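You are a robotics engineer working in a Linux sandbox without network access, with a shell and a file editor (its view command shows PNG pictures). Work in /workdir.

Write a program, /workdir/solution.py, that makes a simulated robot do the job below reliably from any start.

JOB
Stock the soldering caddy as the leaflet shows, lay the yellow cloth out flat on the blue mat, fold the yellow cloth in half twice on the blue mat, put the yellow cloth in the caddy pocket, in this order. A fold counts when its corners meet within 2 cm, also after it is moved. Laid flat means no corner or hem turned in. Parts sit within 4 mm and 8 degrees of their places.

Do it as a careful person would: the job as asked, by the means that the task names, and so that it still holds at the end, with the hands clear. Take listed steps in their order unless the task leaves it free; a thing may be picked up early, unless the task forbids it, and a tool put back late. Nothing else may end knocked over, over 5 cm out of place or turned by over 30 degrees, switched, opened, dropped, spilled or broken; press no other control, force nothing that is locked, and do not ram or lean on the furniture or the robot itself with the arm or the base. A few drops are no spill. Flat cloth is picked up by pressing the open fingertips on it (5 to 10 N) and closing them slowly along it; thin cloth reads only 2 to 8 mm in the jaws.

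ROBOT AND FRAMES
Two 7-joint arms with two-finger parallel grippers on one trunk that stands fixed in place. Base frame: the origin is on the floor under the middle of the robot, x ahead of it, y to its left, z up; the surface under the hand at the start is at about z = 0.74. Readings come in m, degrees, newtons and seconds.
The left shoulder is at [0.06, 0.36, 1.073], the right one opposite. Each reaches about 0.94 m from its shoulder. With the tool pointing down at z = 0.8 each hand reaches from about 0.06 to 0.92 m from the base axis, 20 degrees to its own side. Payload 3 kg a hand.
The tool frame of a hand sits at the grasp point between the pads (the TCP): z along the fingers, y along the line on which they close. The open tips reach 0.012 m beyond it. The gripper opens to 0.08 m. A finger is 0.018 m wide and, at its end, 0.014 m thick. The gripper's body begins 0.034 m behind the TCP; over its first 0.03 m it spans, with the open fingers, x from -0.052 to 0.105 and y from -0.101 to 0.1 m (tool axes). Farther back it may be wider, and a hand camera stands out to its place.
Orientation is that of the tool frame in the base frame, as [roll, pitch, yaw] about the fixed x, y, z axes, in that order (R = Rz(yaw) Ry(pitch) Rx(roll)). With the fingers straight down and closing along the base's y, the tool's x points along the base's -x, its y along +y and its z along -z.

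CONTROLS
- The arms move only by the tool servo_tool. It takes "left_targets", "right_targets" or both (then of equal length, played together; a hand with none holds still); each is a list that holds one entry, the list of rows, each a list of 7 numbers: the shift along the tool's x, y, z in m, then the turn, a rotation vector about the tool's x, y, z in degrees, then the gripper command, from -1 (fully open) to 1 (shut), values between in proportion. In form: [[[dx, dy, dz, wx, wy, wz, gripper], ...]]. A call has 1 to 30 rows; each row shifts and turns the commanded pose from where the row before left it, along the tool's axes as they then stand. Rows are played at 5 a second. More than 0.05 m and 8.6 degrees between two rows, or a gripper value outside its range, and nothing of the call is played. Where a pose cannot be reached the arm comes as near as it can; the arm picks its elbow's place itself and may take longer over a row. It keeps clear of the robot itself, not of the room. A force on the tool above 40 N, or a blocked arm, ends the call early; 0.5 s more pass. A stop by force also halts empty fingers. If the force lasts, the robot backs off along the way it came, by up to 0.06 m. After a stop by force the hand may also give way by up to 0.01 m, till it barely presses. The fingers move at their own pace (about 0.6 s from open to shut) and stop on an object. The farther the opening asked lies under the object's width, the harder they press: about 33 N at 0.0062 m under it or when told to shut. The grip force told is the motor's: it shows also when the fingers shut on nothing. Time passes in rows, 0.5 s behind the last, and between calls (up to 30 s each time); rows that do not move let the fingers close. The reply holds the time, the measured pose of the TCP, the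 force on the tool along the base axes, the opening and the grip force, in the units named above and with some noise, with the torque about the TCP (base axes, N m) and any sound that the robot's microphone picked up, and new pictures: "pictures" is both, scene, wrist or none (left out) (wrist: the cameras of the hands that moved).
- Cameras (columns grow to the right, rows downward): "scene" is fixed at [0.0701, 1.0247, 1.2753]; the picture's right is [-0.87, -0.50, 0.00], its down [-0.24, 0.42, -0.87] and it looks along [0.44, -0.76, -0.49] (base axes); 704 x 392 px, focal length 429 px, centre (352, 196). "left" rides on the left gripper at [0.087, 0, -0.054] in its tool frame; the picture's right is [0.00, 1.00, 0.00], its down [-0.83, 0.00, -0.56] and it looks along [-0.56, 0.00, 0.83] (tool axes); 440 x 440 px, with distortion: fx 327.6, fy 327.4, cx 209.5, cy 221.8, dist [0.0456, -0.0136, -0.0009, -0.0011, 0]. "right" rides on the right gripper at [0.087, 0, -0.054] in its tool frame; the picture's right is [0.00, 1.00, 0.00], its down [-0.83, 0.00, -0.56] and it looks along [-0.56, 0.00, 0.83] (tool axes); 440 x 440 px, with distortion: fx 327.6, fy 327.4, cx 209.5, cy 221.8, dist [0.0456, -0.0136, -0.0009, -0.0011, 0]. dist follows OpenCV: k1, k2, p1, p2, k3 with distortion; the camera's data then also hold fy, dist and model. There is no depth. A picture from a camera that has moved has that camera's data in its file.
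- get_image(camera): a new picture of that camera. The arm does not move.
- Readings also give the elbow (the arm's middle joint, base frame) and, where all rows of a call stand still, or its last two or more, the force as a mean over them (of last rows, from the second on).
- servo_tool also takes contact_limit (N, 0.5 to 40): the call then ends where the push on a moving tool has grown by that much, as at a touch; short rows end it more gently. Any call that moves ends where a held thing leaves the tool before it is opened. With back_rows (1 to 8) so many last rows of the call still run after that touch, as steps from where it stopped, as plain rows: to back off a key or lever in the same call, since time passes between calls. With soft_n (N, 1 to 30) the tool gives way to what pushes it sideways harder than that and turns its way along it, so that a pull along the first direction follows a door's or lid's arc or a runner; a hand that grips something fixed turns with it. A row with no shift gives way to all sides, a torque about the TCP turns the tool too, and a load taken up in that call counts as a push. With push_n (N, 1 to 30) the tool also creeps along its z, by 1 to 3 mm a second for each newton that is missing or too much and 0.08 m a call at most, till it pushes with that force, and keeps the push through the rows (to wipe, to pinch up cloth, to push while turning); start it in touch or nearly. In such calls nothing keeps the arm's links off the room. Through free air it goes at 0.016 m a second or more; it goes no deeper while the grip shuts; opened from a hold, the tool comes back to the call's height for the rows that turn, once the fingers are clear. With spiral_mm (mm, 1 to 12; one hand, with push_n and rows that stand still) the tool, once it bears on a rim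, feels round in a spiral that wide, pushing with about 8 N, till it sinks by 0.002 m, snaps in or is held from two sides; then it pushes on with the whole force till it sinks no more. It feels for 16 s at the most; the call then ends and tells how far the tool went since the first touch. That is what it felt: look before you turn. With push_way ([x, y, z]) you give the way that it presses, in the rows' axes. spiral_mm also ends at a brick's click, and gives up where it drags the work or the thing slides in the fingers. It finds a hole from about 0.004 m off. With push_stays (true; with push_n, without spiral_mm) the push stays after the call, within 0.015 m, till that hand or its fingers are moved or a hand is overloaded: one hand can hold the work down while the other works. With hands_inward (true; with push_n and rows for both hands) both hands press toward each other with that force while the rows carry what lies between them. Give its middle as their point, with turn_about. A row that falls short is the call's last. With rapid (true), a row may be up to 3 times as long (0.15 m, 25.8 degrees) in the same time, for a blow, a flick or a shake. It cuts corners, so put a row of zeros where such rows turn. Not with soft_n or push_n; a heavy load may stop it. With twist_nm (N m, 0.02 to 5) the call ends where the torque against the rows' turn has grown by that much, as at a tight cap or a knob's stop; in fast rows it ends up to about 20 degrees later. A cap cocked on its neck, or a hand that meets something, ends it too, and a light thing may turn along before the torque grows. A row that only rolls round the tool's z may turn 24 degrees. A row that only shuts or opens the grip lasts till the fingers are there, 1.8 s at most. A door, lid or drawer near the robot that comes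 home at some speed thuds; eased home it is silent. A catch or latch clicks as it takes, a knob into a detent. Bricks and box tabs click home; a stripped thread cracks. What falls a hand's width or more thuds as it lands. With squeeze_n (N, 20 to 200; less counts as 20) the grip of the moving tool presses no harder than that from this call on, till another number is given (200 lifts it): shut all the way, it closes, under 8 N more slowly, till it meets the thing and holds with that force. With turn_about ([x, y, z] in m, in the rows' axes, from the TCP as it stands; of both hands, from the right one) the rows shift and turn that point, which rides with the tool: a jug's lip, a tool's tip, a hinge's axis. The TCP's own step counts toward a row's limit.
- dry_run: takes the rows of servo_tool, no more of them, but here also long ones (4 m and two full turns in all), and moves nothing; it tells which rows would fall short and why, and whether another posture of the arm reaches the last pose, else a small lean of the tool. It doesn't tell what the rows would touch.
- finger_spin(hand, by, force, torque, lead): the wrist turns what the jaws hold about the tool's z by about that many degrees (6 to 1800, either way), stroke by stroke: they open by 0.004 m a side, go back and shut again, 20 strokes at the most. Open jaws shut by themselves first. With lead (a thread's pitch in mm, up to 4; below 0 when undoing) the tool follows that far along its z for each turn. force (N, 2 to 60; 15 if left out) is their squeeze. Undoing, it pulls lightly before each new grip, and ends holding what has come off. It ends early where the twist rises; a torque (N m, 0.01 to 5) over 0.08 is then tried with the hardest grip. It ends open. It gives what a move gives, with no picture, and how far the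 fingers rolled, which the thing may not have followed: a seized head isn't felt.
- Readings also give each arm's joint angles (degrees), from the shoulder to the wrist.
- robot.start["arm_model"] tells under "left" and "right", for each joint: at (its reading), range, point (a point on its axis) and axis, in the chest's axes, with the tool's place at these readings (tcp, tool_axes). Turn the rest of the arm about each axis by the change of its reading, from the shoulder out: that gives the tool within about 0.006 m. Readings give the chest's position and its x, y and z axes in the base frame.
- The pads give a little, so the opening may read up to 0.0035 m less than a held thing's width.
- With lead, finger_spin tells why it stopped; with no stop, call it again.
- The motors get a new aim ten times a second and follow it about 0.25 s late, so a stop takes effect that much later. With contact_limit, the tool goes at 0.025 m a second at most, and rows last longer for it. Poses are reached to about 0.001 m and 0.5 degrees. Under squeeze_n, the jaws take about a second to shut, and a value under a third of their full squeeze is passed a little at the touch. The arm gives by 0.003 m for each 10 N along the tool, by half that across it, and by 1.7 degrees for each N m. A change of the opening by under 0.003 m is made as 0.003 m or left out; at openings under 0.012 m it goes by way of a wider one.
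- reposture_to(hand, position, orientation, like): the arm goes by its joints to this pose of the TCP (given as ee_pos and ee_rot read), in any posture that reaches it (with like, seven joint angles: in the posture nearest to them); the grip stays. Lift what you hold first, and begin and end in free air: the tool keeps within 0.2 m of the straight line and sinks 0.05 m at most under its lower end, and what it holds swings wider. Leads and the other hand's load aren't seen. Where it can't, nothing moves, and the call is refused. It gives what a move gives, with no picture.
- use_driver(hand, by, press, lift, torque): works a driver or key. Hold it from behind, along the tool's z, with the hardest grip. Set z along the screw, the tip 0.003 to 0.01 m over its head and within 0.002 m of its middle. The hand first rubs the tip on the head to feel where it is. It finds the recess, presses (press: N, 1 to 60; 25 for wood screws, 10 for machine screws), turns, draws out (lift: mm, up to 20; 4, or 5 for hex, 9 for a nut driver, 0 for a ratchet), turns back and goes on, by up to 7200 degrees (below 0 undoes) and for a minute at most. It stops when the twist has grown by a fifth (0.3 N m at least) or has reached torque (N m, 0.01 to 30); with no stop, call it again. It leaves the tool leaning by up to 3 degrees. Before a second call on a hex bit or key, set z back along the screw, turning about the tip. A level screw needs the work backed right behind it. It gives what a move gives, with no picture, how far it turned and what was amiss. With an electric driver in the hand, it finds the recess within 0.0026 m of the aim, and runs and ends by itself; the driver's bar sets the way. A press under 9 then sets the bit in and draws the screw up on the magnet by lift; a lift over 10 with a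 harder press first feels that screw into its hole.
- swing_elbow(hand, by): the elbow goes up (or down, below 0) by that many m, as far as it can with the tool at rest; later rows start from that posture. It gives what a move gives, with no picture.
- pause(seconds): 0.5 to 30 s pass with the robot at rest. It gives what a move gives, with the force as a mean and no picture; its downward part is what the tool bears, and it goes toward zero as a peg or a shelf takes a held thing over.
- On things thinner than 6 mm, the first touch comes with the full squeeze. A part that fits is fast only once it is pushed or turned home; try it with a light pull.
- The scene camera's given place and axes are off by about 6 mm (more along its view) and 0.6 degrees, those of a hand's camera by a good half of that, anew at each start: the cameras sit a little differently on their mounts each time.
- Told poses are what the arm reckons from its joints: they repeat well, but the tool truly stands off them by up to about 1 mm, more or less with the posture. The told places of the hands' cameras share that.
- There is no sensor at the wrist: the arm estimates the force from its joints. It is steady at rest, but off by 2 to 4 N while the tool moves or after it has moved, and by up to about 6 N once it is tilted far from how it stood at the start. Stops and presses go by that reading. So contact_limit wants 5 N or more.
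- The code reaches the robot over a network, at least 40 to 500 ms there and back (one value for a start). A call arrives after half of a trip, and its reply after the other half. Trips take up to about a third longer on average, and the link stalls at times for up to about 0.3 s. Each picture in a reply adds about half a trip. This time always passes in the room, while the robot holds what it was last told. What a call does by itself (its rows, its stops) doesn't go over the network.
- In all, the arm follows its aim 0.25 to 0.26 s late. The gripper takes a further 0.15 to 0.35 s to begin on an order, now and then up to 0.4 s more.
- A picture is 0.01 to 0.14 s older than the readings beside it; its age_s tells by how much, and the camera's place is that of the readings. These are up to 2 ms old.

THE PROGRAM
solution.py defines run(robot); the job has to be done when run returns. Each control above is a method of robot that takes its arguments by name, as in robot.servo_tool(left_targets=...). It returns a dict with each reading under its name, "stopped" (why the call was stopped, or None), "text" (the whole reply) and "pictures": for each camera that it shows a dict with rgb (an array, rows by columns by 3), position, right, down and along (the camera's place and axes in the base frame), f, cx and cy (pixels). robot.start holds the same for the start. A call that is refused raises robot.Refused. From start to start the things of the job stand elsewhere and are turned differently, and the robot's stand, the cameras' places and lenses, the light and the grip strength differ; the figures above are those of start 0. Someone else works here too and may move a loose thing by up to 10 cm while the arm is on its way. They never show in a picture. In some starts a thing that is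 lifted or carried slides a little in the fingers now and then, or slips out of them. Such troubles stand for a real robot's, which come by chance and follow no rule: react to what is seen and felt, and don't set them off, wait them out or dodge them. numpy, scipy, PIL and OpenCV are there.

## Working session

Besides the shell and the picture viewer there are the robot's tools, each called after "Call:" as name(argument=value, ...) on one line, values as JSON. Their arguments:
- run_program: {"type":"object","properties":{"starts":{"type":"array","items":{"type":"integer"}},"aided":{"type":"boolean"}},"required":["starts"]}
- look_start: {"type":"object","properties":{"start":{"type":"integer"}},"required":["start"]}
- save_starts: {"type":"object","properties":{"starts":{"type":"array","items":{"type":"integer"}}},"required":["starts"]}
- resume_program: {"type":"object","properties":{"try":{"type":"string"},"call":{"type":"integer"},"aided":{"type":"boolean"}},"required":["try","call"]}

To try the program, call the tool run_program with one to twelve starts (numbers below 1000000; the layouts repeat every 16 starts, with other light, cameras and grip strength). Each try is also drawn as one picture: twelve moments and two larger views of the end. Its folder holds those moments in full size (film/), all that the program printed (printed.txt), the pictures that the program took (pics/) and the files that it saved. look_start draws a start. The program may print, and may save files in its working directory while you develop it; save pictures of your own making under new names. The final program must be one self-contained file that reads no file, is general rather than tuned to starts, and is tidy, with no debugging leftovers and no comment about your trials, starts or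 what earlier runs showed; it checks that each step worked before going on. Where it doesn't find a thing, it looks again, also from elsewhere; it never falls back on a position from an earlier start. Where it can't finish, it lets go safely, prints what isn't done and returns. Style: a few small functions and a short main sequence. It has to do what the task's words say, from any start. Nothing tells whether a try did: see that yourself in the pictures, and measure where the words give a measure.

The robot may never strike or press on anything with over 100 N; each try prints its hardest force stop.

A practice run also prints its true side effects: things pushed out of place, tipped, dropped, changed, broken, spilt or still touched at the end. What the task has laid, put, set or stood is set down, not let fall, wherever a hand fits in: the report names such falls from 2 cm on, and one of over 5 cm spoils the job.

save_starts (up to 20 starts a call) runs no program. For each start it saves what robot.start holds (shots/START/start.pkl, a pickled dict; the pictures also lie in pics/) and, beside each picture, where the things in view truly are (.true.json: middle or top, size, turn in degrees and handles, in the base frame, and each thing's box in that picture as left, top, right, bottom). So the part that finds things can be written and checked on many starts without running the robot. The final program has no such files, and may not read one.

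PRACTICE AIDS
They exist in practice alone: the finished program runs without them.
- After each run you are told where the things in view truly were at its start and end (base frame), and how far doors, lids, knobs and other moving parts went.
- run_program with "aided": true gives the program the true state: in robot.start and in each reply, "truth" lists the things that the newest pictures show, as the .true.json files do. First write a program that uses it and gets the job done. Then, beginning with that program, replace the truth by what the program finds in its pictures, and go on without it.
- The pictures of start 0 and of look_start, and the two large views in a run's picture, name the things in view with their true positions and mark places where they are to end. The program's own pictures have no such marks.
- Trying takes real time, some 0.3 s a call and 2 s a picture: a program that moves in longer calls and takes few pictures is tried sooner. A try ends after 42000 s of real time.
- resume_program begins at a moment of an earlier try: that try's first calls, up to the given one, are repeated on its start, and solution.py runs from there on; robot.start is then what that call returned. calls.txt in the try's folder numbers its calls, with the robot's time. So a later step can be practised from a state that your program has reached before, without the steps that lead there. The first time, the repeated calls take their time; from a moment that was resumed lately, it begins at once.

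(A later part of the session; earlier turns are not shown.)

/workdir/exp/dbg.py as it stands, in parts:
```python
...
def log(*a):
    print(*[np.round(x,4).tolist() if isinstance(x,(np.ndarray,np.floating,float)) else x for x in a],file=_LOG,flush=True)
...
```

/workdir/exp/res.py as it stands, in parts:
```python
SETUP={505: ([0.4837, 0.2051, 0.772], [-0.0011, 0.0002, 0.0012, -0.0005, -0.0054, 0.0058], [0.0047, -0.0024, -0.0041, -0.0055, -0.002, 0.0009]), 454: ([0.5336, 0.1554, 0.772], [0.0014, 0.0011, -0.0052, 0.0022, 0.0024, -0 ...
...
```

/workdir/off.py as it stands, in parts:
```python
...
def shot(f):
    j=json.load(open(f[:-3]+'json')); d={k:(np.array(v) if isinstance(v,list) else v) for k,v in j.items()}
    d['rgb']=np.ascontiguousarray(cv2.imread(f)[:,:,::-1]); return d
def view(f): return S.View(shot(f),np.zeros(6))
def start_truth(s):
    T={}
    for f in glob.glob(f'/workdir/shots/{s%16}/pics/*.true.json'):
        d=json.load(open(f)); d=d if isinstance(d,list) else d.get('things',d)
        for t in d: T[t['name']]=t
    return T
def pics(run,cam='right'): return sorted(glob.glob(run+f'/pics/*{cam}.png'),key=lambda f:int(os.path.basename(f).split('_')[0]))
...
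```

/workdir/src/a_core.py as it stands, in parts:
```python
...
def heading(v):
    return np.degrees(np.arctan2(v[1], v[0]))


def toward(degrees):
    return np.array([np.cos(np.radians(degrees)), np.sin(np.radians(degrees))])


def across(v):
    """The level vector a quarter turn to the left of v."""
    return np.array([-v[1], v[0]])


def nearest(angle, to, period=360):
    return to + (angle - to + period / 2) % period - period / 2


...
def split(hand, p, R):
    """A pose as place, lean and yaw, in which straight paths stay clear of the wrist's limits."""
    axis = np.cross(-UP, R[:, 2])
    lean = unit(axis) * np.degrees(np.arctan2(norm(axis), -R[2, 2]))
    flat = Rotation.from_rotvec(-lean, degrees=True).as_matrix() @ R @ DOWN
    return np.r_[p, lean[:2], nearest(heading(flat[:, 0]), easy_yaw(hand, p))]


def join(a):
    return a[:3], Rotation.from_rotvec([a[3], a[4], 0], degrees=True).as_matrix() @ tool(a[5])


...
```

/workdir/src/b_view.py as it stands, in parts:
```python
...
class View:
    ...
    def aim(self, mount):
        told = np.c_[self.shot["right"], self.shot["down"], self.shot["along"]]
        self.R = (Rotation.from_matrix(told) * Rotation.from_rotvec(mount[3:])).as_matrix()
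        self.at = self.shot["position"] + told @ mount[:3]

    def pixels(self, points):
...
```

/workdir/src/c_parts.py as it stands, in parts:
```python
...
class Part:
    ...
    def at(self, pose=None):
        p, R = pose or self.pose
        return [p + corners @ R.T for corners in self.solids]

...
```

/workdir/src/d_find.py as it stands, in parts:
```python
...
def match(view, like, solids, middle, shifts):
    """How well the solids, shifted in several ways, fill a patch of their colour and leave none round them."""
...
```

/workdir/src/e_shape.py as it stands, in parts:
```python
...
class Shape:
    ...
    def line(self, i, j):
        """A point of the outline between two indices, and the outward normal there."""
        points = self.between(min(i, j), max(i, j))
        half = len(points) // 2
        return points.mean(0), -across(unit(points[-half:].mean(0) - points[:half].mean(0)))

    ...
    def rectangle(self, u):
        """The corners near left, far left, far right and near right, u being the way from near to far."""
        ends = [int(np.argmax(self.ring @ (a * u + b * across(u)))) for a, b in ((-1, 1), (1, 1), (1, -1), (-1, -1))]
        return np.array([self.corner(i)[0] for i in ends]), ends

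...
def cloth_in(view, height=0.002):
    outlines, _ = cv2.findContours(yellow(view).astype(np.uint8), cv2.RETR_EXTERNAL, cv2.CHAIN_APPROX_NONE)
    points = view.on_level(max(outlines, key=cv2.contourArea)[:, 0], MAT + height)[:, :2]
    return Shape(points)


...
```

Call:
resume_program(try="028_start491", call=96, aided=true)

```text
start 491: the program ran to its end; ended at 355 s after 47 calls; force stops 3, the hardest at 77 N; side effects: none; picture: runs/032_start491/film.png
truly, at the start (base frame, m): cleaner bottle middle [0.631, 0.436, 0.796], turned -90.0 degrees; flux bottle middle [0.69, 0.359, 0.78], turned -88.0 degrees; solder paste jar middle [0.58, 0.371, 0.772], turned -48.0 degrees; solder tube middle [0.55, 0.483, 0.779], turned 134.0 degrees; tip tinner pot middle [0.501, 0.413, 0.767], turned -70.0 degrees; solder mask bottle middle [0.351, 0.442, 0.752], turned -89.0 degrees; swab box middle [0.447, 0.486, 0.778], turned -11.0 degrees; braid box middle [0.38, 0.337, 0.772], turned 28.0 degrees; yellow cloth middle [0.539, -0.233, 0.762], its own corners [[0.631, -0.21, 0.741], [0.572, -0.283, 0.741], [0.487, -0.229, 0.743], [0.584, -0.168, 0.744]], 20% lying open; blue mat top [0.745, 0.145, 0.74], turned 90.0 degrees; caddy pocket top [0.535, 0.091, 0.754], turned -90.0 degrees; soldering caddy middle [0.535, 0.154, 0.761], turned -90.0 degrees; caddy board middle [0.535, 0.22, 0.75], turned -90.0 degrees; caddy leaflet middle [0.836, 0.225, 0.873], turned -91.0 degrees
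truly, at the end (base frame, m): cleaner bottle middle [0.631, 0.436, 0.796], turned -90.0 degrees; flux bottle middle [0.69, 0.359, 0.78], turned -88.0 degrees; solder paste jar middle [0.58, 0.371, 0.772], turned -48.0 degrees; solder tube middle [0.55, 0.483, 0.779], turned 134.0 degrees; tip tinner pot middle [0.501, 0.413, 0.767], turned -70.0 degrees; solder mask bottle middle [0.351, 0.442, 0.752], turned -89.0 degrees; swab box middle [0.447, 0.486, 0.778], turned -11.0 degrees; braid box middle [0.38, 0.337, 0.772], turned 28.0 degrees; yellow cloth middle [0.513, -0.232, 0.749], its own corners [[0.409, -0.186, 0.741], [0.429, -0.193, 0.741], [0.447, -0.226, 0.741], [0.433, -0.208, 0.763]], 27% lying open; caddy pocket top [0.535, 0.091, 0.754], turned -90.0 degrees; soldering caddy middle [0.535, 0.154, 0.761], turned -90.0 degrees; caddy board middle [0.535, 0.22, 0.75], turned -90.0 degrees; caddy leaflet middle [0.836, 0.225, 0.873], turned -91.0 degrees
truly, parts that move: brown carton left bottom flap turns from 90 (shut) to 0 (open) degrees: 0 at the start, 0 to 0 on the way, 0 at the end
```

```bash
cd /workdir; cut -c1-230 runs/032_start491/log.txt | grep -vE "^(state|close) "; ls runs/032_start491/pics | tr '\n' ' '; cat m.py
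```

```text
resumed 491 491 /workdir/runs/032_start491 243.0
START gaps [272, 288, 290, 292, 389, 419] xy [[694, -361], [690, -89], [399, -64], [404, -352]] z [1, 1, 1, 14] top 17 open 0.98
over True
smoothed t 255.5 real 49 | l [0.6711, -0.1088, 0.7534] F [-2.6, -4.3, 7.2] w 0.0 | r [0.418, -0.3359, 0.7566] F [2.7, 4.2, 8.8] w 0.0
pulled gaps [273, 284, 289, 291, 394, 410] xy [[689, -361], [689, -88], [406, -64], [400, -355]] z [1, 1, 2, 14] top 14 open 0.98
smoothed gaps [272, 284, 285, 288, 388, 410] xy [[690, -360], [689, -88], [406, -64], [405, -352]] z [1, 1, 2, 14] top 14 open 0.98
over True
smoothed t 264.9 real 99 | l [0.6719, -0.1059, 0.7533] F [-5.0, -3.2, 6.9] w 0.0 | r [0.4169, -0.3357, 0.7564] F [4.1, 3.4, 8.3] w 0.0
pulled gaps [271, 281, 287, 291, 395, 403] xy [[685, -359], [689, -88], [409, -65], [398, -355]] z [1, 1, 1, 15] top 15 open 0.96
smoothed gaps [270, 280, 281, 286, 387, 403] xy [[685, -358], [689, -88], [409, -65], [405, -351]] z [1, 1, 1, 14] top 14 open 0.95
[np.float64(0.192668186702304), np.float64(0.011058322628680728)] [2, 1, 0, 3]
over True
  STOP 284.7 stopped in row 7 (right hand): the force on the tool passed its limit at 77 N (the readings are from after the stop); the commanded pose is now the me
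pressed t 284.7 real 163 | l [0.5419, -0.0942, 0.754] F [-0.3, 1.1, 0.8] w 0.0518 | r [0.5402, -0.3358, 0.7545] F [0.8, 0.5, 2.0] w 0.0521
  torque [[0.07, 0.31, 0.07], [-0.13, 0.04, -0.13]]
closing gaps [272, 272, 280, 287, 387, 399] xy [[679, -360], [689, -88], [410, -65], [407, -352]] z [1, 1, 1, 14] top 15 open 0.94
  STOP 290.1 stopped in row 2 (right hand): the force on the tool passed its limit at 47 N (the readings are from after the stop); the commanded pose is now the me
closing gaps [272, 273, 277, 288, 386, 399] xy [[679, -360], [688, -87], [412, -64], [407, -352]] z [1, 1, 1, 14] top 15 open 0.93
  STOP 292.4 stopped in row 6 (left hand): the held thing left the tool; the commanded pose is now the measured one
closing gaps [262, 265, 275, 293, 382, 393] xy [[676, -361], [687, -86], [423, -60], [414, -353]] z [1, 1, 1, 14] top 16 open 0.91
ridge t 294.3 real 217 | l [0.5422, -0.0957, 0.7548] F [0.5, -0.4, -0.3] w 0.0022 | r [0.5409, -0.3355, 0.7547] F [0.1, 1.2, 1.2] w 0.0024
ridge gaps [257, 261, 276, 292, 380, 389] xy [[673, -361], [686, -85], [426, -60], [416, -352]] z [1, 1, 1, 14] top 17 open 0.9
hanging gaps [22, 36, 272, 280, 291, 300] xy [[334, -252], [517, -40], [518, -15], [326, -233]] z [13, 3, 29, 20] top 160 open 0.13
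laid gaps [17, 31, 269, 279, 291, 301] xy [[352, -266], [532, -54], [559, -48], [361, -261]] z [4, 22, 9, 17] top 45 open 0.46
down gaps [17, 33, 273, 282, 292, 301] xy [[365, -278], [545, -62], [570, -58], [375, -275]] z [4, 22, 1, 17] top 22 open 0.49
released gaps [17, 34, 271, 282, 292, 302] xy [[365, -278], [547, -63], [574, -60], [375, -273]] z [4, 21, 1, 17] top 21 open 0.51
ONCE gaps [17, 34, 271, 282, 292, 302] xy [[365, -278], [547, -63], [574, -60], [375, -273]] z [4, 21, 1, 17] top 21 open 0.51
lower-top [[0.0188, -0.0197], [0.0044, -0.0103]]
[[0.3684, -0.2779], [0.5466, -0.0523], [0.6697, -0.1515], [0.4841, -0.3649]]
hem bow 0.0101
0.1271 [np.float64(0.12509465401484343), np.float64(0.08991506081258405)] 0.0734
over True
pressed t 325.4 real 334 | l [0.4607, -0.1661, 0.7556] F [-4.5, 9.3, 15.9] w 0.0593 | r [0.5529, -0.2429, 0.7568] F [-0.9, -1.3, 8.0] w 0.0588
  torque [[0.24, 0.76, -0.03], [-0.21, 0.07, -0.04]]
  STOP 326.4 stopped in row 2 (left hand): the force on the tool passed its limit at 60 N (the readings are from after the stop); the commanded pose is now the mea
closing gaps [19, 34, 268, 281, 288, 300] xy [[365, -276], [548, -64], [575, -62], [377, -270]] z [4, 21, 1, 17] top 21 open 0.51
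closing gaps [20, 36, 257, 269, 283, 294] xy [[366, -272], [545, -72], [574, -64], [381, -270]] z [3, 21, 1, 16] top 21 open 0.5
  STOP 335.5 stopped in row 9 (right hand): the held thing left the tool; the commanded pose is now the measured one
closing gaps [25, 40, 250, 261, 279, 290] xy [[368, -272], [543, -79], [577, -71], [390, -277]] z [3, 21, 1, 14] top 26 open 0.46
ridge t 337.0 real 430 | l [0.4614, -0.1654, 0.7569] F [0.9, -0.1, 0.6] w 0.0014 | r [0.5526, -0.2423, 0.7573] F [-1.4, 0.9, 0.7] w 0.0024
ridge gaps [26, 39, 243, 255, 272, 284] xy [[369, -272], [539, -83], [572, -73], [393, -277]] z [3, 20, 1, 13] top 26 open 0.45
hanging gaps [37, 39, 45, 51, 55, 63] xy [[362, -206], [397, -209], [416, -237], [366, -249]] z [10, 23, 3, 23] top 163 open 0.12
laid gaps [20, 29, 37, 42, 43, 62] xy [[392, -196], [411, -203], [446, -227], [405, -228]] z [1, 1, 1, 15] top 51 open 0.25
down gaps [21, 31, 33, 38, 41, 56] xy [[407, -187], [427, -194], [447, -226], [427, -214]] z [1, 1, 1, 25] top 47 open 0.25
released gaps [21, 27, 32, 38, 39, 55] xy [[409, -186], [429, -193], [447, -226], [433, -208]] z [1, 1, 1, 23] top 40 open 0.27
TWICE gaps [21, 27, 32, 38, 39, 55] xy [[409, -186], [429, -193], [447, -226], [433, -208]] z [1, 1, 1, 23] top 40 open 0.27
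END t 355.3 real 538 | l [0.5296, 0.3907, 1.0196] F [1.1, 1.6, -0.5] w 0.0799 | r [0.5684, -0.2018, 1.0222] F [0.0, 0.9, -0.4] w 0.0778
125_right.json 125_right.png 126_right.json 126_right.png 130_left.json 130_left.png 130_right.json 130_right.png 131_left.json 131_left.png 131_right.json 131_right.png 136_left.json 136_left.png 136_right.json 136_right.png 137_left.json 137_left.png 137_right.json 137_right.png 142_right.json 142_right.png 146_left.json 146_left.png 146_right.json 146_right.png 147_left.json 147_left.png 147_right.json 147_right.png 149_left.json 149_left.png 149_right.json 149_right.png 150_left.json 150_left.png 150_right.json 150_right.png 151_left.json 151_left.png 151_right.json 151_right.png 152_left.json 152_left.png 152_right.json 152_right.png 153_left.json 153_left.png 153_right.json 153_right.png 154_left.json 154_left.png 154_right.json 154_right.png 155_left.json 155_left.png 155_right.json 155_right.png 160_right.json 160_right.png 165_left.json 165_left.png 165_right.json 165_right.png 166_left.json 166_left.png 166_right.json 166_right.png 167_left.json 167_left.png 167_right.json 167_right.png 168_left.json 168_left.png 168_right.json 168_right.png 169_left.json 169_left.png 169_right.json 169_right.png 170_left.json 170_left.png 170_right.json 170_right.png 172_left.json 172_left.png 172_right.json 172_right.png 173_left.json 173_left.png 173_right.json 173_right.png 174_left.json 174_left.png 174_right.json 174_right.png 178_right.json 178_right.png #!/usr/bin/env python3
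# montage: m.py RUNPREFIX [from to] [cols] [scale] [filter]
import sys,glob,cv2,numpy as np,os
run=sorted(glob.glob('runs/'+sys.argv[1]+'*'))[0]
a=int(sys.argv[2]) if len(sys.argv)>2 else 1; b=int(sys.argv[3]) if len(sys.argv)>3 else 9999
cols=int(sys.argv[4]) if len(sys.argv)>4 else 4; sc=float(sys.argv[5]) if len(sys.argv)>5 else .8
flt=sys.argv[6] if len(sys.argv)>6 else ''
ims=[]
for f in sorted(glob.glob(run+'/pics/*.png'),key=lambda f:(int(os.path.basename(f).split('_')[0]),f)):
    n=os.path.basename(f); k=int(n.split('_')[0])
    if not a<=k<=b or flt not in n: continue
    im=cv2.imread(f)
    if 'scene' in n:
        h=int(im.shape[0]*440/im.shape[1]); im=np.vstack([cv2.resize(im,(440,h),interpolation=cv2.INTER_AREA),np.zeros((440-h,440,3),np.uint8)])
    else: im=im[::-1,::-1]
    im=cv2.resize(im,None,fx=sc,fy=sc,interpolation=cv2.INTER_AREA if sc<1 else cv2.INTER_CUBIC)
    cv2.putText(im,n[:-4],(3,im.shape[0]-5),0,.45,(0,255,255),1); ims.append(im)
while len(ims)%cols: ims.append(ims[0]*0)
cv2.imwrite('v/m.png',np.vstack([np.hstack(ims[i:i+cols]) for i in range(0,len(ims),cols)]))
```

```bash
cd /workdir && cat > pk.py <<'E'
#!/usr/bin/env python3
# pk.py RUN cols scale name name ... (e.g. 125_right -> 125r)
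import sys,glob,cv2,numpy as np
run=sorted(glob.glob('runs/'+sys.argv[1]+'*'))[0]; cols=int(sys.argv[2]); sc=float(sys.argv[3]); ims=[]
for n in sys.argv[4:]:
    im=cv2.imread('%s/pics/%03d_%s.png'%(run,int(n[:-1]),{'l':'left','r':'right'}[n[-1]]))[::-1,::-1]
    im=cv2.resize(im,None,fx=sc,fy=sc,interpolation=cv2.INTER_AREA if sc<1 else cv2.INTER_CUBIC); cv2.putText(im,n,(3,im.shape[0]-5),0,.45,(0,255,255),1); ims.append(im)
while len(ims)%cols: ims.append(ims[0]*0)
cv2.imwrite('v/m.png',np.vstack([np.hstack(ims[i:i+cols]) for i in range(0,len(ims),cols)]))
E
chmod +x pk.py; ./pk.py 032 4 .85 125r 142r 150l 150r 160r 165l 165r 169l 169r 170l 170r 178r
```

```text
(no output)
```

View /workdir/v/m.png

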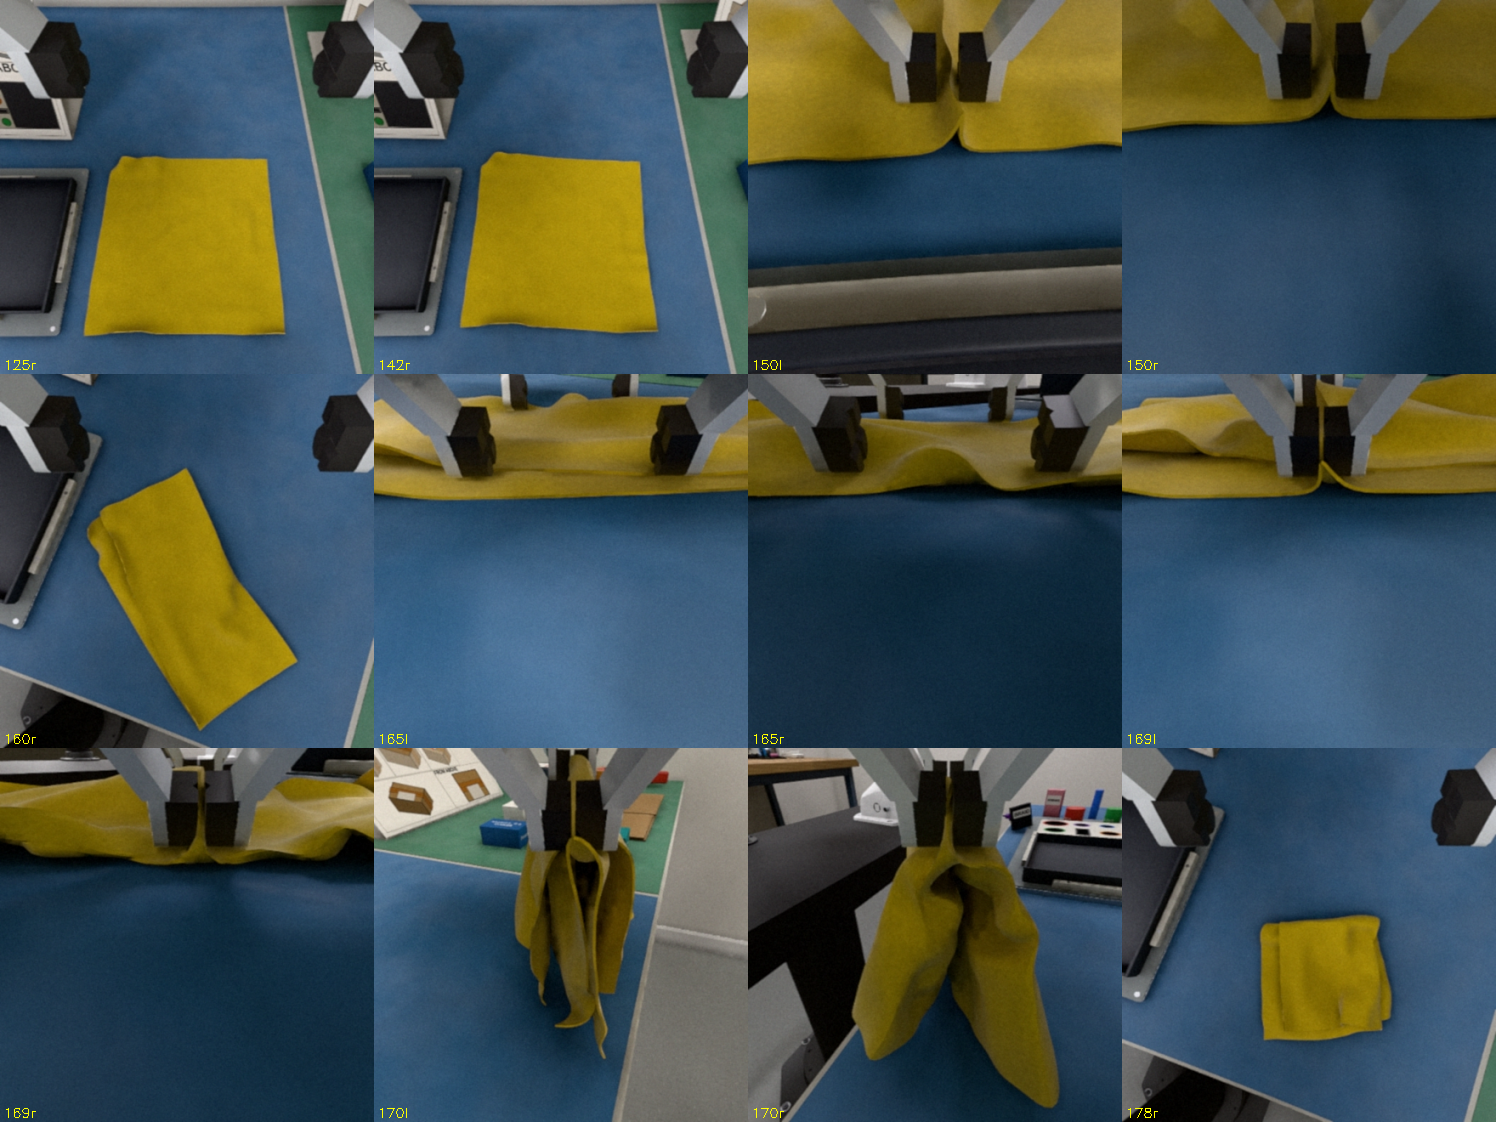

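```bash
cd /workdir
cat seq.py; ./seq.py 028 150 10; python3 -c "
import cv2; print(cv2.imread('/workdir/v/m.png').shape)"
```

```text
#!/usr/bin/env python3
# rectified overhead pictures (camera higher than 1.15) of each start of a run, one row per start
from off import *
rows=[];Z=int(sys.argv[2]) if len(sys.argv)>2 else 200
for run in sorted(glob.glob('runs/'+sys.argv[1]+'*'),key=lambda r:(int(r.split('start')[1])//16,int(r.split('start')[1]))):
    s=int(run.split('start')[1]); b=np.array(start_truth(s)['caddy board']['centre'][:2])-[.185,.25]; ims=[]
    gx,gy=np.meshgrid(np.linspace(.44,-.03,Z),np.linspace(.03,-.44,Z),indexing='ij'); P=np.stack([gx+b[0],gy+b[1],gx*0+.742],-1)
    for f in pics(run)[1:]:
        v=view(f)
        if v.at[2]>1.15 and v.R[2,2]<-.85 and abs(v.at[1]-b[1]+.2)<.04:
            m=v.pixels(P).astype(np.float32); im=cv2.remap(cv2.GaussianBlur(v.rgb[:,:,::-1],(0,0),.6),m[...,0],m[...,1],cv2.INTER_LINEAR)
            cv2.putText(im,f'{s}:'+os.path.basename(f)[:3],(3,12),0,.4,(0,0,255),1); ims.append(im)
    rows.append(ims[int(sys.argv[4]) if len(sys.argv)>4 else 0:])
n=min(max(map(len,rows)),int(sys.argv[3]) if len(sys.argv)>3 else 9)
cv2.imwrite('v/m.png',np.vstack([np.hstack((r+[np.zeros((Z,Z,3),np.uint8)]*n)[:n]) for r in rows]))
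(1800, 1500, 3)[ WARN:0@5.984] global loadsave.cpp:1063 imwrite_ Unsupported depth image for selected encoder is fallbacked to CV_8U.
```

View /workdir/v/m.png

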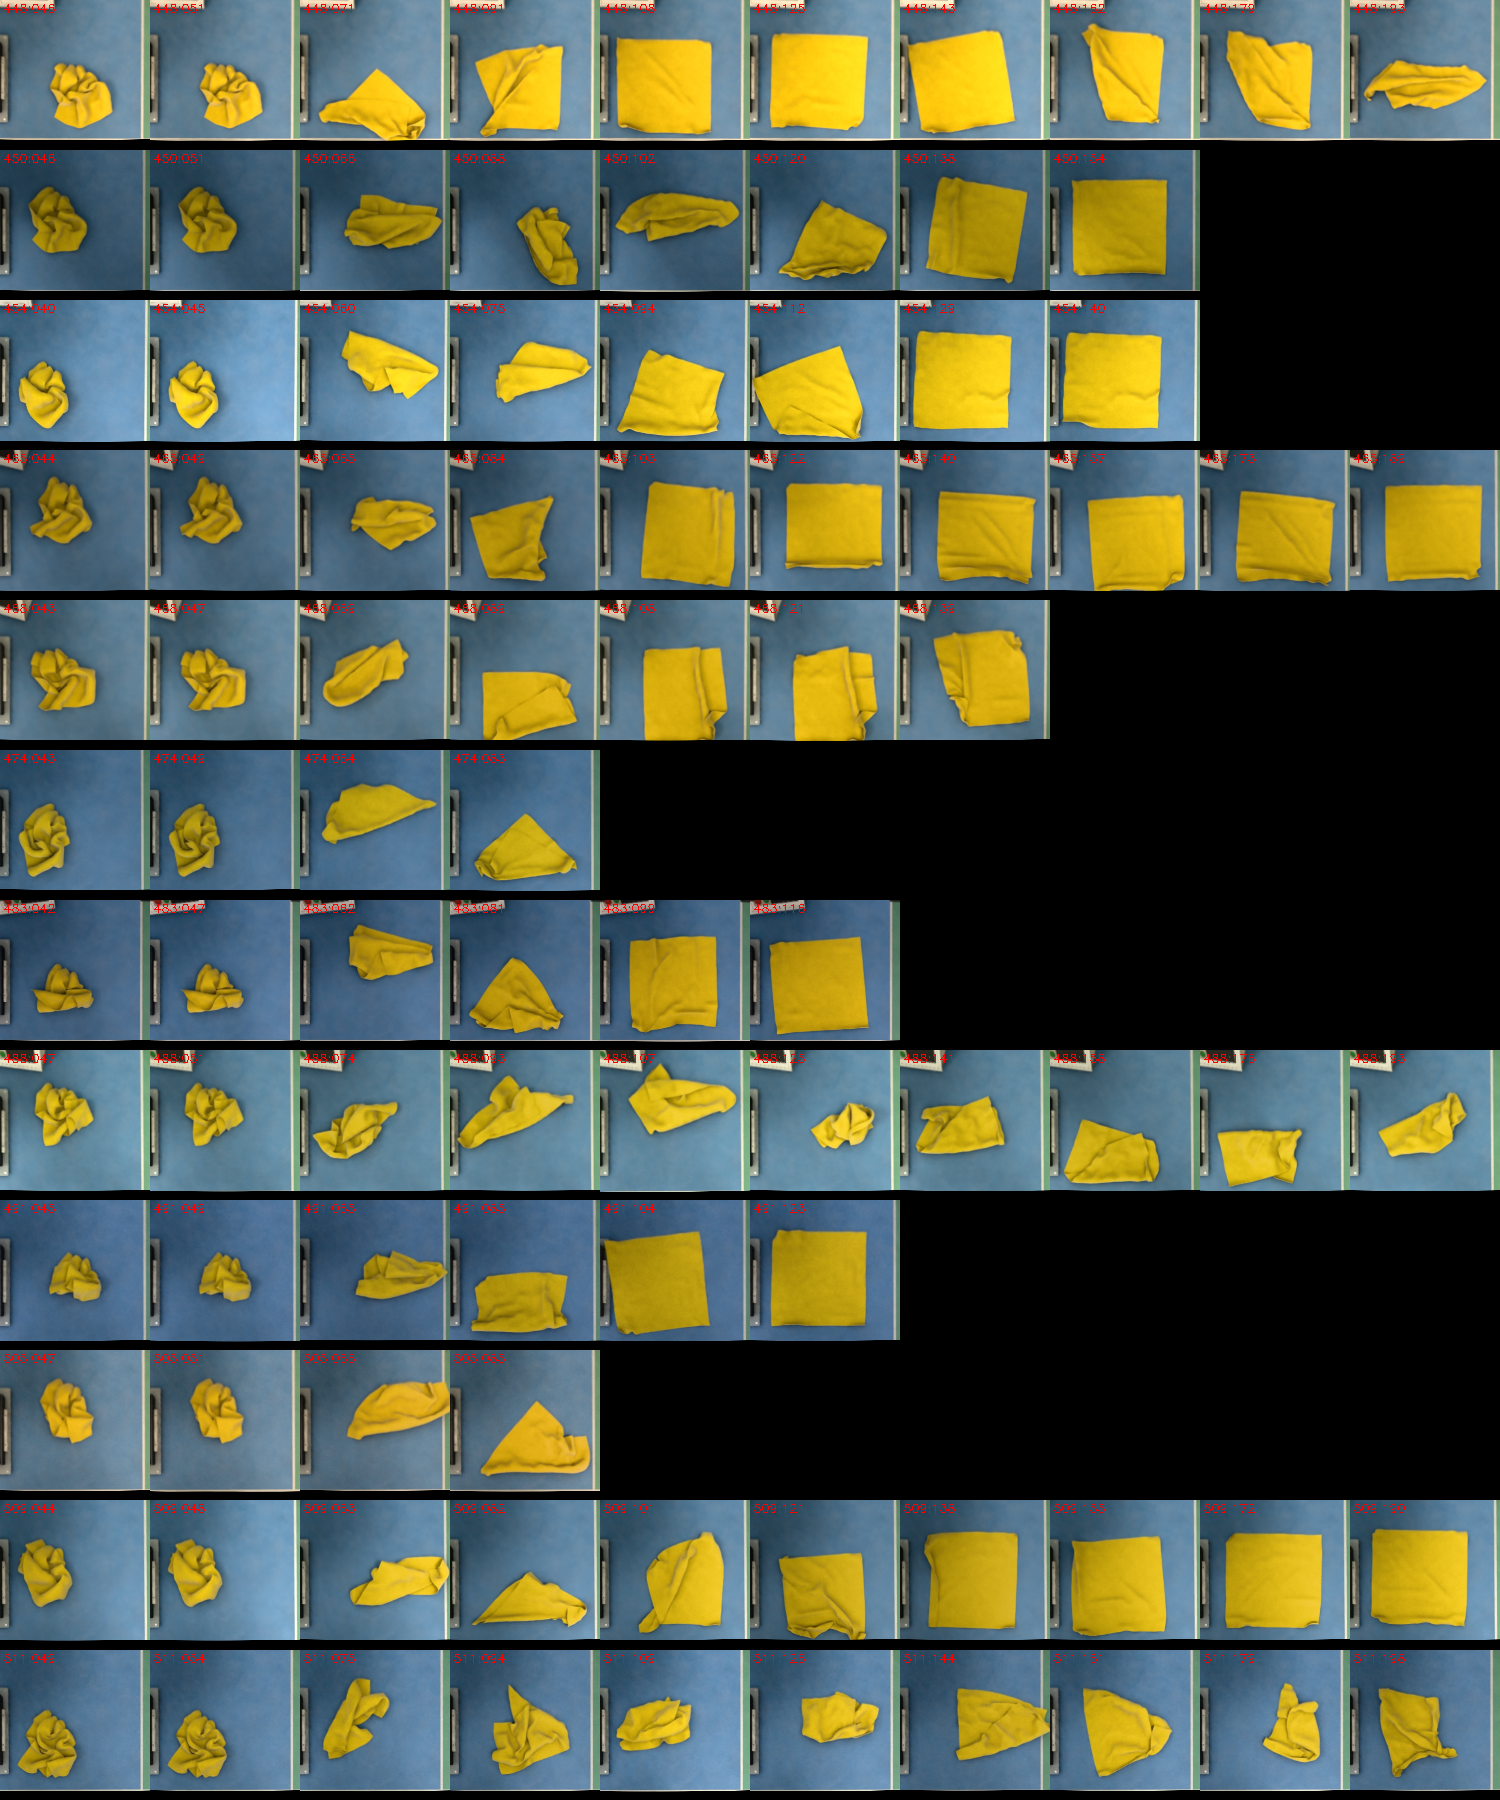

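```bash
cd /workdir && cat off.py; cat > t_shear2.py <<'E'
from off import *
import re,ast
ims=[];Z=330
for run in sorted(glob.glob('runs/028_*')):
    s=int(run.split('start')[1]); b=np.array(start_truth(s)['caddy board']['centre'][:2])-[.185,.25]
    m=re.search(r'mount right (\[.*?\])',open(run+'/log.txt').read())
    for f in pics(run)[1:]:
        v=view(f)
        if v.at[2]>1.15 and v.R[2,2]<-.85 and abs(v.at[1]-b[1]+.2)<.04:
            if s in S.SETUP: v.aim(np.array(S.SETUP[s][2]))
            sh=S.cloth_in(v)
            if sh.area<.9*.295**2: continue
            a=cv2.minAreaRect(np.float32(sh.ring*1000))[2]; u=S.toward(S.nearest(a,0,90)); c,e=sh.rectangle(u); n=len(sh.ring); L=[]
            for i,j in zip(e,np.roll(e,-1)):
                k=(i-j)%n; L.append(sh.line(j+k//5,j+k-k//5))
            ang=[S.nearest(S.heading(l[1]),S.heading(u),90)-S.heading(u) for l in L]
            print(s,os.path.basename(f)[:3],'area %.3f'%(sh.area/.295**2),'ang',np.round(ang,1),'shear %.1f'%((ang[0]+ang[2]-ang[1]-ang[3])/2),'width %.0f depth %.0f'%((L[0][0]-L[2][0])@S.across(u)*1000,(L[1][0]-L[3][0])@u*1000))
            gx,gy=np.meshgrid(np.linspace(.17,-.17,Z),np.linspace(.17,-.17,Z),indexing='ij'); P=sh.middle+gx[...,None]*u+gy[...,None]*S.across(u); P=np.dstack([P,gx*0+.742])
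            m=v.pixels(P).astype(np.float32); im=cv2.remap(v.shot['rgb'][:,:,::-1],m[...,0],m[...,1],cv2.INTER_CUBIC); cv2.putText(im,f'{s}:'+os.path.basename(f)[:3],(3,12),0,.45,(0,0,255),1); ims.append(im)
ims=ims[:20]
while len(ims)%5: ims.append(ims[0]*0)
cv2.imwrite('v/m.png',np.vstack([np.hstack(ims[i:i+5]) for i in range(0,len(ims),5)]))
E
python3 t_shear2.py 2>&1 | tail -30
```

```text
# offline helpers: load solution.py as a module, load saved pictures as shots
import json,glob,os,cv2,numpy as np,importlib.util,sys
os.makedirs('/tmp/off',exist_ok=True); _c=os.getcwd(); os.chdir('/tmp/off')
spec=importlib.util.spec_from_file_location('S','/workdir/solution.py'); S=importlib.util.module_from_spec(spec); spec.loader.exec_module(S); os.chdir(_c)
def shot(f):
    j=json.load(open(f[:-3]+'json')); d={k:(np.array(v) if isinstance(v,list) else v) for k,v in j.items()}
    d['rgb']=np.ascontiguousarray(cv2.imread(f)[:,:,::-1]); return d
def view(f): return S.View(shot(f),np.zeros(6))
def start_truth(s):
    T={}
    for f in glob.glob(f'/workdir/shots/{s%16}/pics/*.true.json'):
        d=json.load(open(f)); d=d if isinstance(d,list) else d.get('things',d)
        for t in d: T[t['name']]=t
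    return T
def pics(run,cam='right'): return sorted(glob.glob(run+f'/pics/*{cam}.png'),key=lambda f:int(os.path.basename(f).split('_')[0]))
def grid(ims,cols,out='/workdir/v/m.png'):
    ims=list(ims)
    while len(ims)%cols: ims.append(ims[0]*0)
    cv2.imwrite(out,np.vstack([np.hstack(ims[i:i+cols]) for i in range(0,len(ims),cols)]))
def wview(f,opening=.08,mount=np.zeros(6)):
    s=shot(f); C=np.c_[s['right'],s['down'],s['along']]; T=np.array([[0,1,0],[-.829,0,-.559],[-.559,0,.829]]).T
    R=S.Rotation.from_matrix(C@T.T).as_matrix(); p=s['position']-R@S.LENS
    v=S.View(s,mount,p+S.fingers(opening)@R.T); v.tool=(p,R); return v
def draw(v,solids,im=None,k=2,col=(0,255,255)):
    if im is None: im=cv2.resize(v.shot['rgb'][:,:,::-1],None,fx=k,fy=k,interpolation=cv2.INTER_CUBIC)
    for c in solids: cv2.polylines(im,[cv2.convexHull(np.int32(((v.pixels(c)+.5)*k-.5)*16))],True,col,1,cv2.LINE_AA,shift=4)
    return im
448 108 area 0.964 ang [ 2.4  0.7  1.  -0.8] shear 1.8 width 293 depth 290
448 125 area 0.972 ang [ 0.7  0.5 -1.1 -2.3] shear 0.7 width 293 depth 290
448 143 area 0.972 ang [ 0.9  0.9 -0.6  0.3] shear -0.5 width 294 depth 290
450 138 area 0.927 ang [ 0.1 -1.5 -0.3  2.1] shear -0.4 width 279 depth 292
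450 154 area 0.975 ang [-0.7 -0.7 -1.5  1.7] shear -1.6 width 291 depth 291
454 129 area 0.970 ang [-0.7 -1.1 -1.   3.8] shear -2.2 width 291 depth 292
454 140 area 0.952 ang [-1.2 -1.  -1.1 -1. ] shear -0.2 width 293 depth 287
465 103 area 0.930 ang [ 0.2  0.   4.9 -1.6] shear 3.3 width 278 depth 295
465 157 area 0.932 ang [ 1.1  0.2 -1.7 -3.9] shear 1.5 width 289 depth 287
465 189 area 0.970 ang [-0.1 -0.7 -2.   1.8] shear -1.6 width 294 depth 288
465 205 area 0.978 ang [ 0.  -0.1 -0.6  2.3] shear -1.4 width 294 depth 294
483 116 area 0.974 ang [ 0.7 -0.4  0.9 -0.7] shear 1.4 width 295 depth 288
491 104 area 0.984 ang [ 3.7  0.8 -0.6  2.2] shear 0.0 width 293 depth 294
491 123 area 0.983 ang [-0.6 -0.7  0.5 -0.4] shear 0.4 width 293 depth 293
509 138 area 0.904 ang [ 3.2  1.5 -0.7 -0.5] shear 0.7 width 267 depth 294
509 155 area 0.926 ang [-4.3  1.9  1.6  3.1] shear -3.8 width 282 depth 287
509 172 area 0.956 ang [ 0.2 -0.9 -1.  -1.2] shear 0.6 width 294 depth 287
509 190 area 0.958 ang [ 0.2 -0.1  0.4  2.4] shear -0.9 width 293 depth 287
509 205 area 0.974 ang [ 0.5  0.4 -0.9 -2. ] shear 0.6 width 293 depth 293
```

View /workdir/v/m.png

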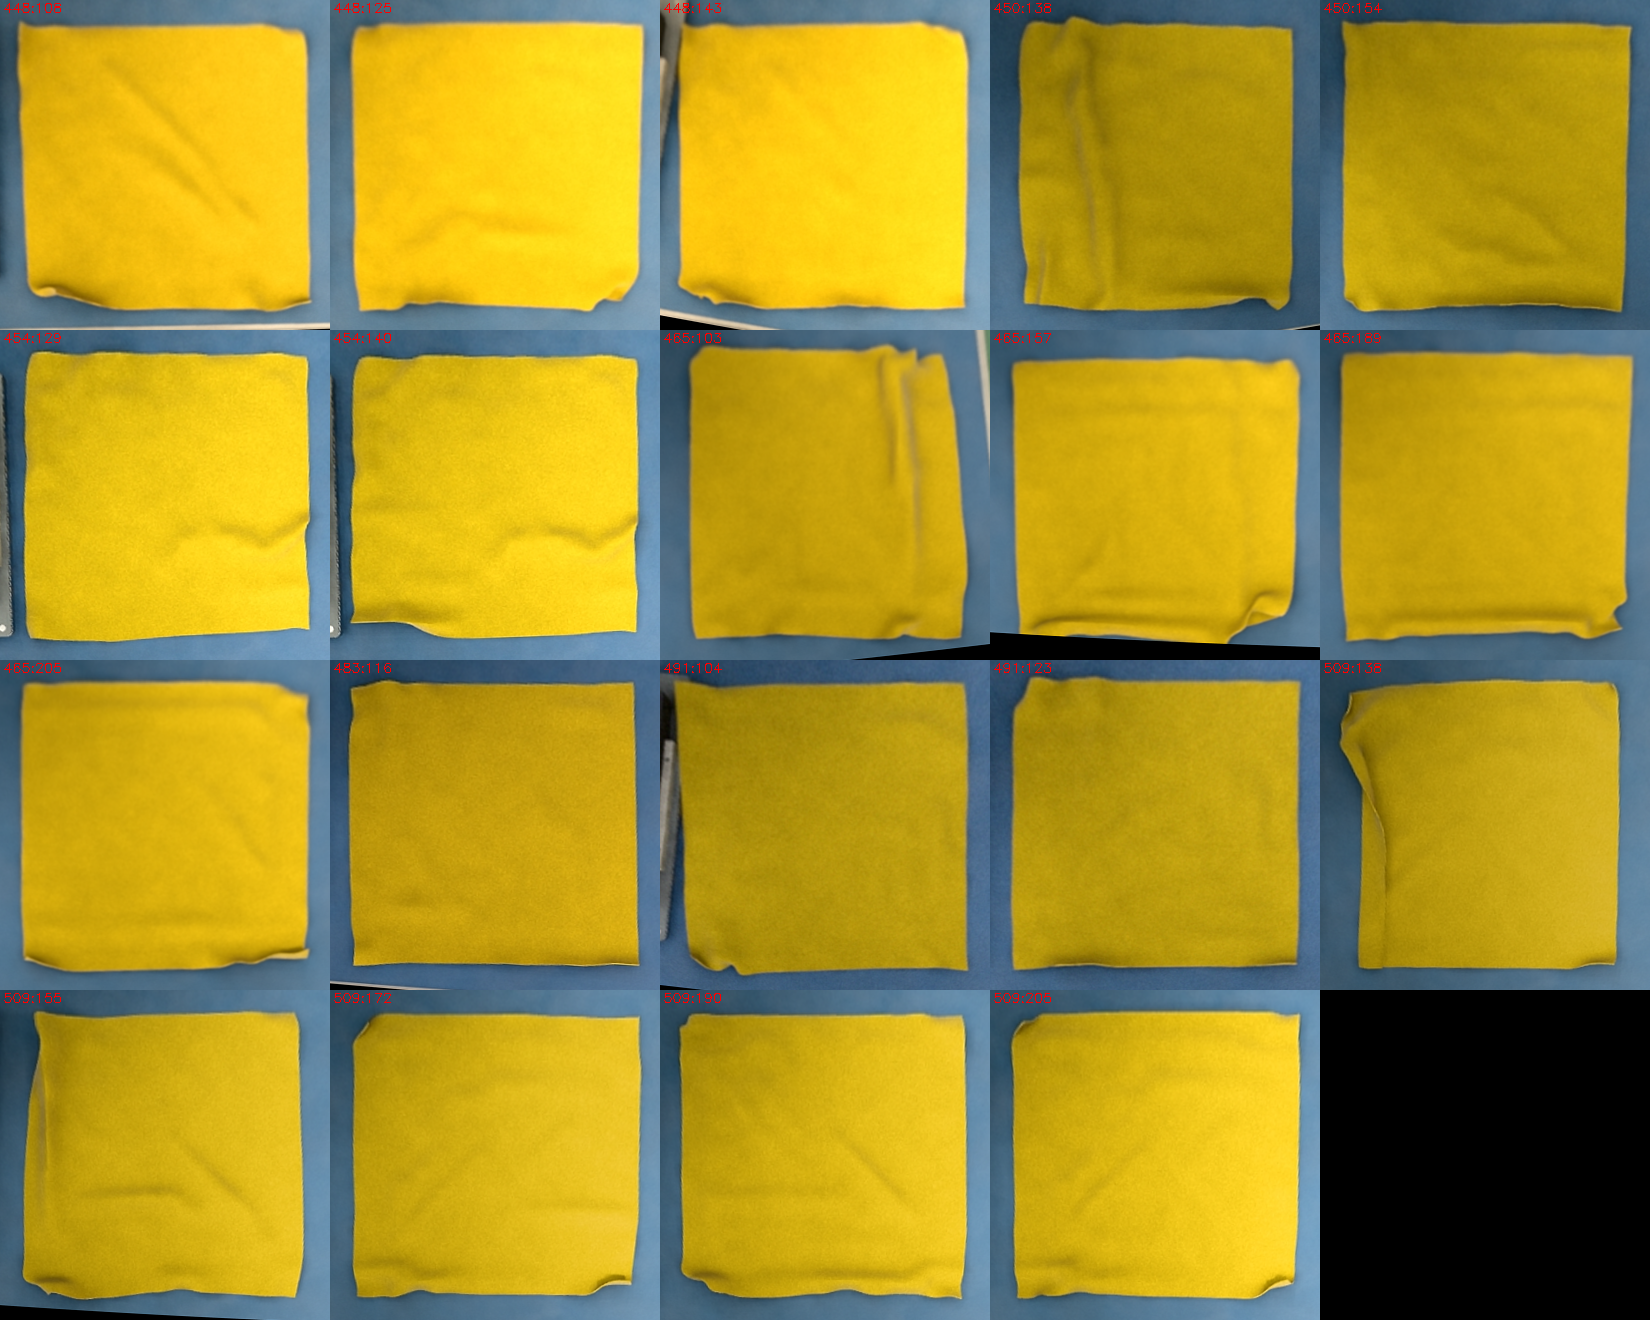

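```bash
cd /workdir
for r in 021 024 028; do echo "== $r"; grep -h "STOP" runs/${r}_*/log.txt | grep -oE "\((left|right) hand\): the force on the tool passed its limit at [0-9]+" | awk '{printf "%s%s ",substr($1,2,1),$NF}'; echo; grep -hc "^pinched" runs/${r}_*/log.txt | paste -sd+ | bc; done
python3 - <<'E'
import re,glob
for d in sorted(glob.glob('/workdir/runs/028_*')):
    L=open(d+'/log.txt').read().split('\n'); out=[]; st=[]
    for l in L:
        m=re.search(r'\((left|right) hand\): the force on the tool passed its limit at (\d+)',l)
        if m: st.append(m[1][0]+m[2])
        m=re.match(r'pinched (\d) bite (\S+) stretch (\[.*?\])',l)
        if m: out.append(m[1]+m[3].replace(' ',',').replace(',,',',').replace('0.','.')+'w'+'/'.join('%d'%(float(x)*1e3) for x in re.findall(r' w (\S+)',l))+''.join('!'+s for s in st)); st=[]
    print(d[-3:],' '.join(out))
E
```

```text
== 021
r45 r58 r59 
== 024
r40 r48 r57 l45 r50 
== 028
r46 r49 r52 r49 r53 r52 r52 
448 1[,.31,-.01]w3/3 1[.17,.07]w2/3 1[.29,.13]w3/4 1[.31,.14]w3/3 1[.32,.16]w3/2 1[,.22,-.01]w2/2!r46 1[,.24,-.02]w3/3 1[.21]w2 1[.25,.03]w2/2 1[,.24,-.01]w3/3!r49
450 1[.19]w4 1[.24,.05]w3/4 1[.07]w3 1[.14,.07]w3/2 1[.09,.14]w7/3 1[.26,.1,]w2/3 1[.22,.14]w2/3 2[.14,.22]w5/6 4[.19]w4
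454 1[.05]w3 1[.14]w3 1[.3,.08]w3/4 1[.31,.02]w3/4 1[.25,.09]w3/2 1[,.17,-.1,]w4/0 1[.33,.12]w3/3 2[.17,.12]w5/5 4[.35]w8
465 1[.19]w1 1[.22,.09]w2/4 1[.15,.09]w2/3 1[,.13,-.1,]w3/3!r52!r49!r53 1[.25,.09]w2/2 1[.25,.09]w3/2 1[.21,.06]w3/6 1[.23,.04]w4/3 1[.24,.09]w3/10 1[.23,.09]w3/4
468 1[.23]w2 1[.16,.03]w4/10 1[,.12,-.1,]w2/2 1[,.2,-.02]w3/0 1[,.22,-.05]w3/3 1[.24,.01]w2/3!r52
474 1[.03]w1 1[.24,.03]w4/3 1[.18,.01]w3/11
483 1[-.01]w3 1[.3,.06]w6/6 1[.11,.03]w7/3 1[.27,.07]w3/2 1[.24,.07]w3/11 2[.11,.09]w6/5 4[.3]w4
488 1[.28]w4 1[.31]w3 1[.08]w1 1[.19,.03]w10/3 1[.23]w3 1[,.11,-.1,]w5/4!r52 1[,.11,-.13]w3/3 1[,.08,-.12]w3/4 1[.13,.,]w10/3 1[.11]w0
491 1[.03]w4 1[.26,.06]w3/3 1[,.21,-.01]w3/2 1[.26,.14]w2/4 1[.29,.13]w10/5 2[.12,.16]w7/6 4[.31]w6
505 1[-.01]w3 1[.25,.02]w3/2 1[.18,.04]w3/8
509 1[.01]w3 1[.26,.01]w3/3 1[.16,.03]w7/3 1[.29,.16]w3/4 1[.27,.07]w3/10 1[.32,.13]w2/2 1[.26,.09]w3/3 1[.31,.1,]w3/3 1[.3,.1]w4/3 1[.31,.13]w3/3
511 1[.22]w4 1[.15,.09]w11/3 1[.18]w3 1[,.14,-.05]w3/3 1[,.25,-.03]w3/1 1[,.28,-.03]w3/4 1[,.22,-.06]w3/3 1[.19,.08]w4/5 1[,.21,-.02]w11/3 1[,.2,-.02]w4/3bash: bc: command not found
bash: bc: command not found
bash: bc: command not found
```

```bash
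cd /workdir
for s in 450 454 483 491; do echo == $s; grep -E "^(ONCE|TWICE|POCKET) gaps|^end" runs/028_start$s/log.txt | cut -c1-150 | tail -4;  grep -E "^close" runs/028_start$s/log.txt | tail -1 | cut -c1-150; done; ls runs/028_start450/pics | tail -22 | grep png | tr '\n' ' '
```

```text
== 450
TWICE gaps [0.007, 0.022, 0.022, 0.049, 0.049, 0.06] z [8.0, 20.0, 1.0, 1.0]
TWICE gaps [0.007, 0.025, 0.026, 0.042, 0.043, 0.063] z [8.0, 17.0, 1.0, 3.0]
POCKET gaps [0.007, 0.015, 0.02, 0.044, 0.059, 0.063] z [16.0, 17.0, 21.0, 21.0]
end [[0.618, 0.24, 0.756], [0.558, 0.259, 0.757], [0.615, 0.244, 0.761], [0.6, 0.247, 0.761]] open 0.24 top 0.788 
close [[0.335, -0.142, 0.748], [0.39, -0.113, 0.757], [0.374, -0.126, 0.741], [0.371, -0.12, 0.743]] open 0.28 top 0.774 
== 454
TWICE gaps [0.015, 0.027, 0.031, 0.031, 0.039, 0.044] z [25.0, -1.0, 6.0, 1.0]
TWICE gaps [0.015, 0.027, 0.029, 0.033, 0.039, 0.045] z [27.0, -1.0, 7.0, 1.0]
POCKET gaps [0.053, 0.141, 0.159, 0.177, 0.189, 0.226] z [15.0, 11.0, 1.0, 30.0]
end [[0.619, 0.055, 0.755], [0.56, -0.163, 0.751], [0.693, -0.118, 0.741], [0.6, 0.008, 0.77]] open 0.35 top 0.807 
close [[0.347, -0.401, 0.767], [0.34, -0.427, 0.739], [0.335, -0.383, 0.747], [0.343, -0.394, 0.741]] open 0.29 top 0.767 
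== 483
TWICE gaps [0.008, 0.031, 0.039, 0.092, 0.099, 0.121] z [1.0, 6.0, -22.0, 5.0]
TWICE gaps [0.007, 0.036, 0.042, 0.079, 0.085, 0.111] z [2.0, 5.0, -26.0, 5.0]
POCKET gaps [0.009, 0.017, 0.023, 0.031, 0.046, 0.051] z [23.0, 15.0, 19.0, 26.0]
end [[0.525, 0.049, 0.763], [0.48, 0.071, 0.755], [0.487, 0.075, 0.759], [0.499, 0.066, 0.766]] open 0.2 top 0.803 
close [[0.299, -0.331, 0.742], [0.384, -0.333, 0.745], [0.278, -0.337, 0.714], [0.305, -0.329, 0.745]] open 0.24 top 0.774 
== 491
TWICE gaps [0.011, 0.017, 0.027, 0.032, 0.032, 0.033] z [2.0, 7.0, 24.0, 1.0]
TWICE gaps [0.01, 0.017, 0.026, 0.026, 0.028, 0.028] z [1.0, 7.0, 26.0, 1.0]
POCKET gaps [0.012, 0.024, 0.026, 0.03, 0.036, 0.041] z [15.0, 30.0, 15.0, 20.0]
end [[0.579, 0.144, 0.755], [0.557, 0.131, 0.77], [0.539, 0.133, 0.755], [0.57, 0.151, 0.76]] open 0.21 top 0.786 
close [[0.324, -0.256, 0.741], [0.349, -0.256, 0.747], [0.329, -0.263, 0.766], [0.341, -0.258, 0.741]] open 0.26 top 0.766 
203_left.png 203_right.png 210_right.png 222_right.png 233_right.png 241_left.png 242_left.png 243_left.png 244_left.png 245_left.png 251_right.png 
```

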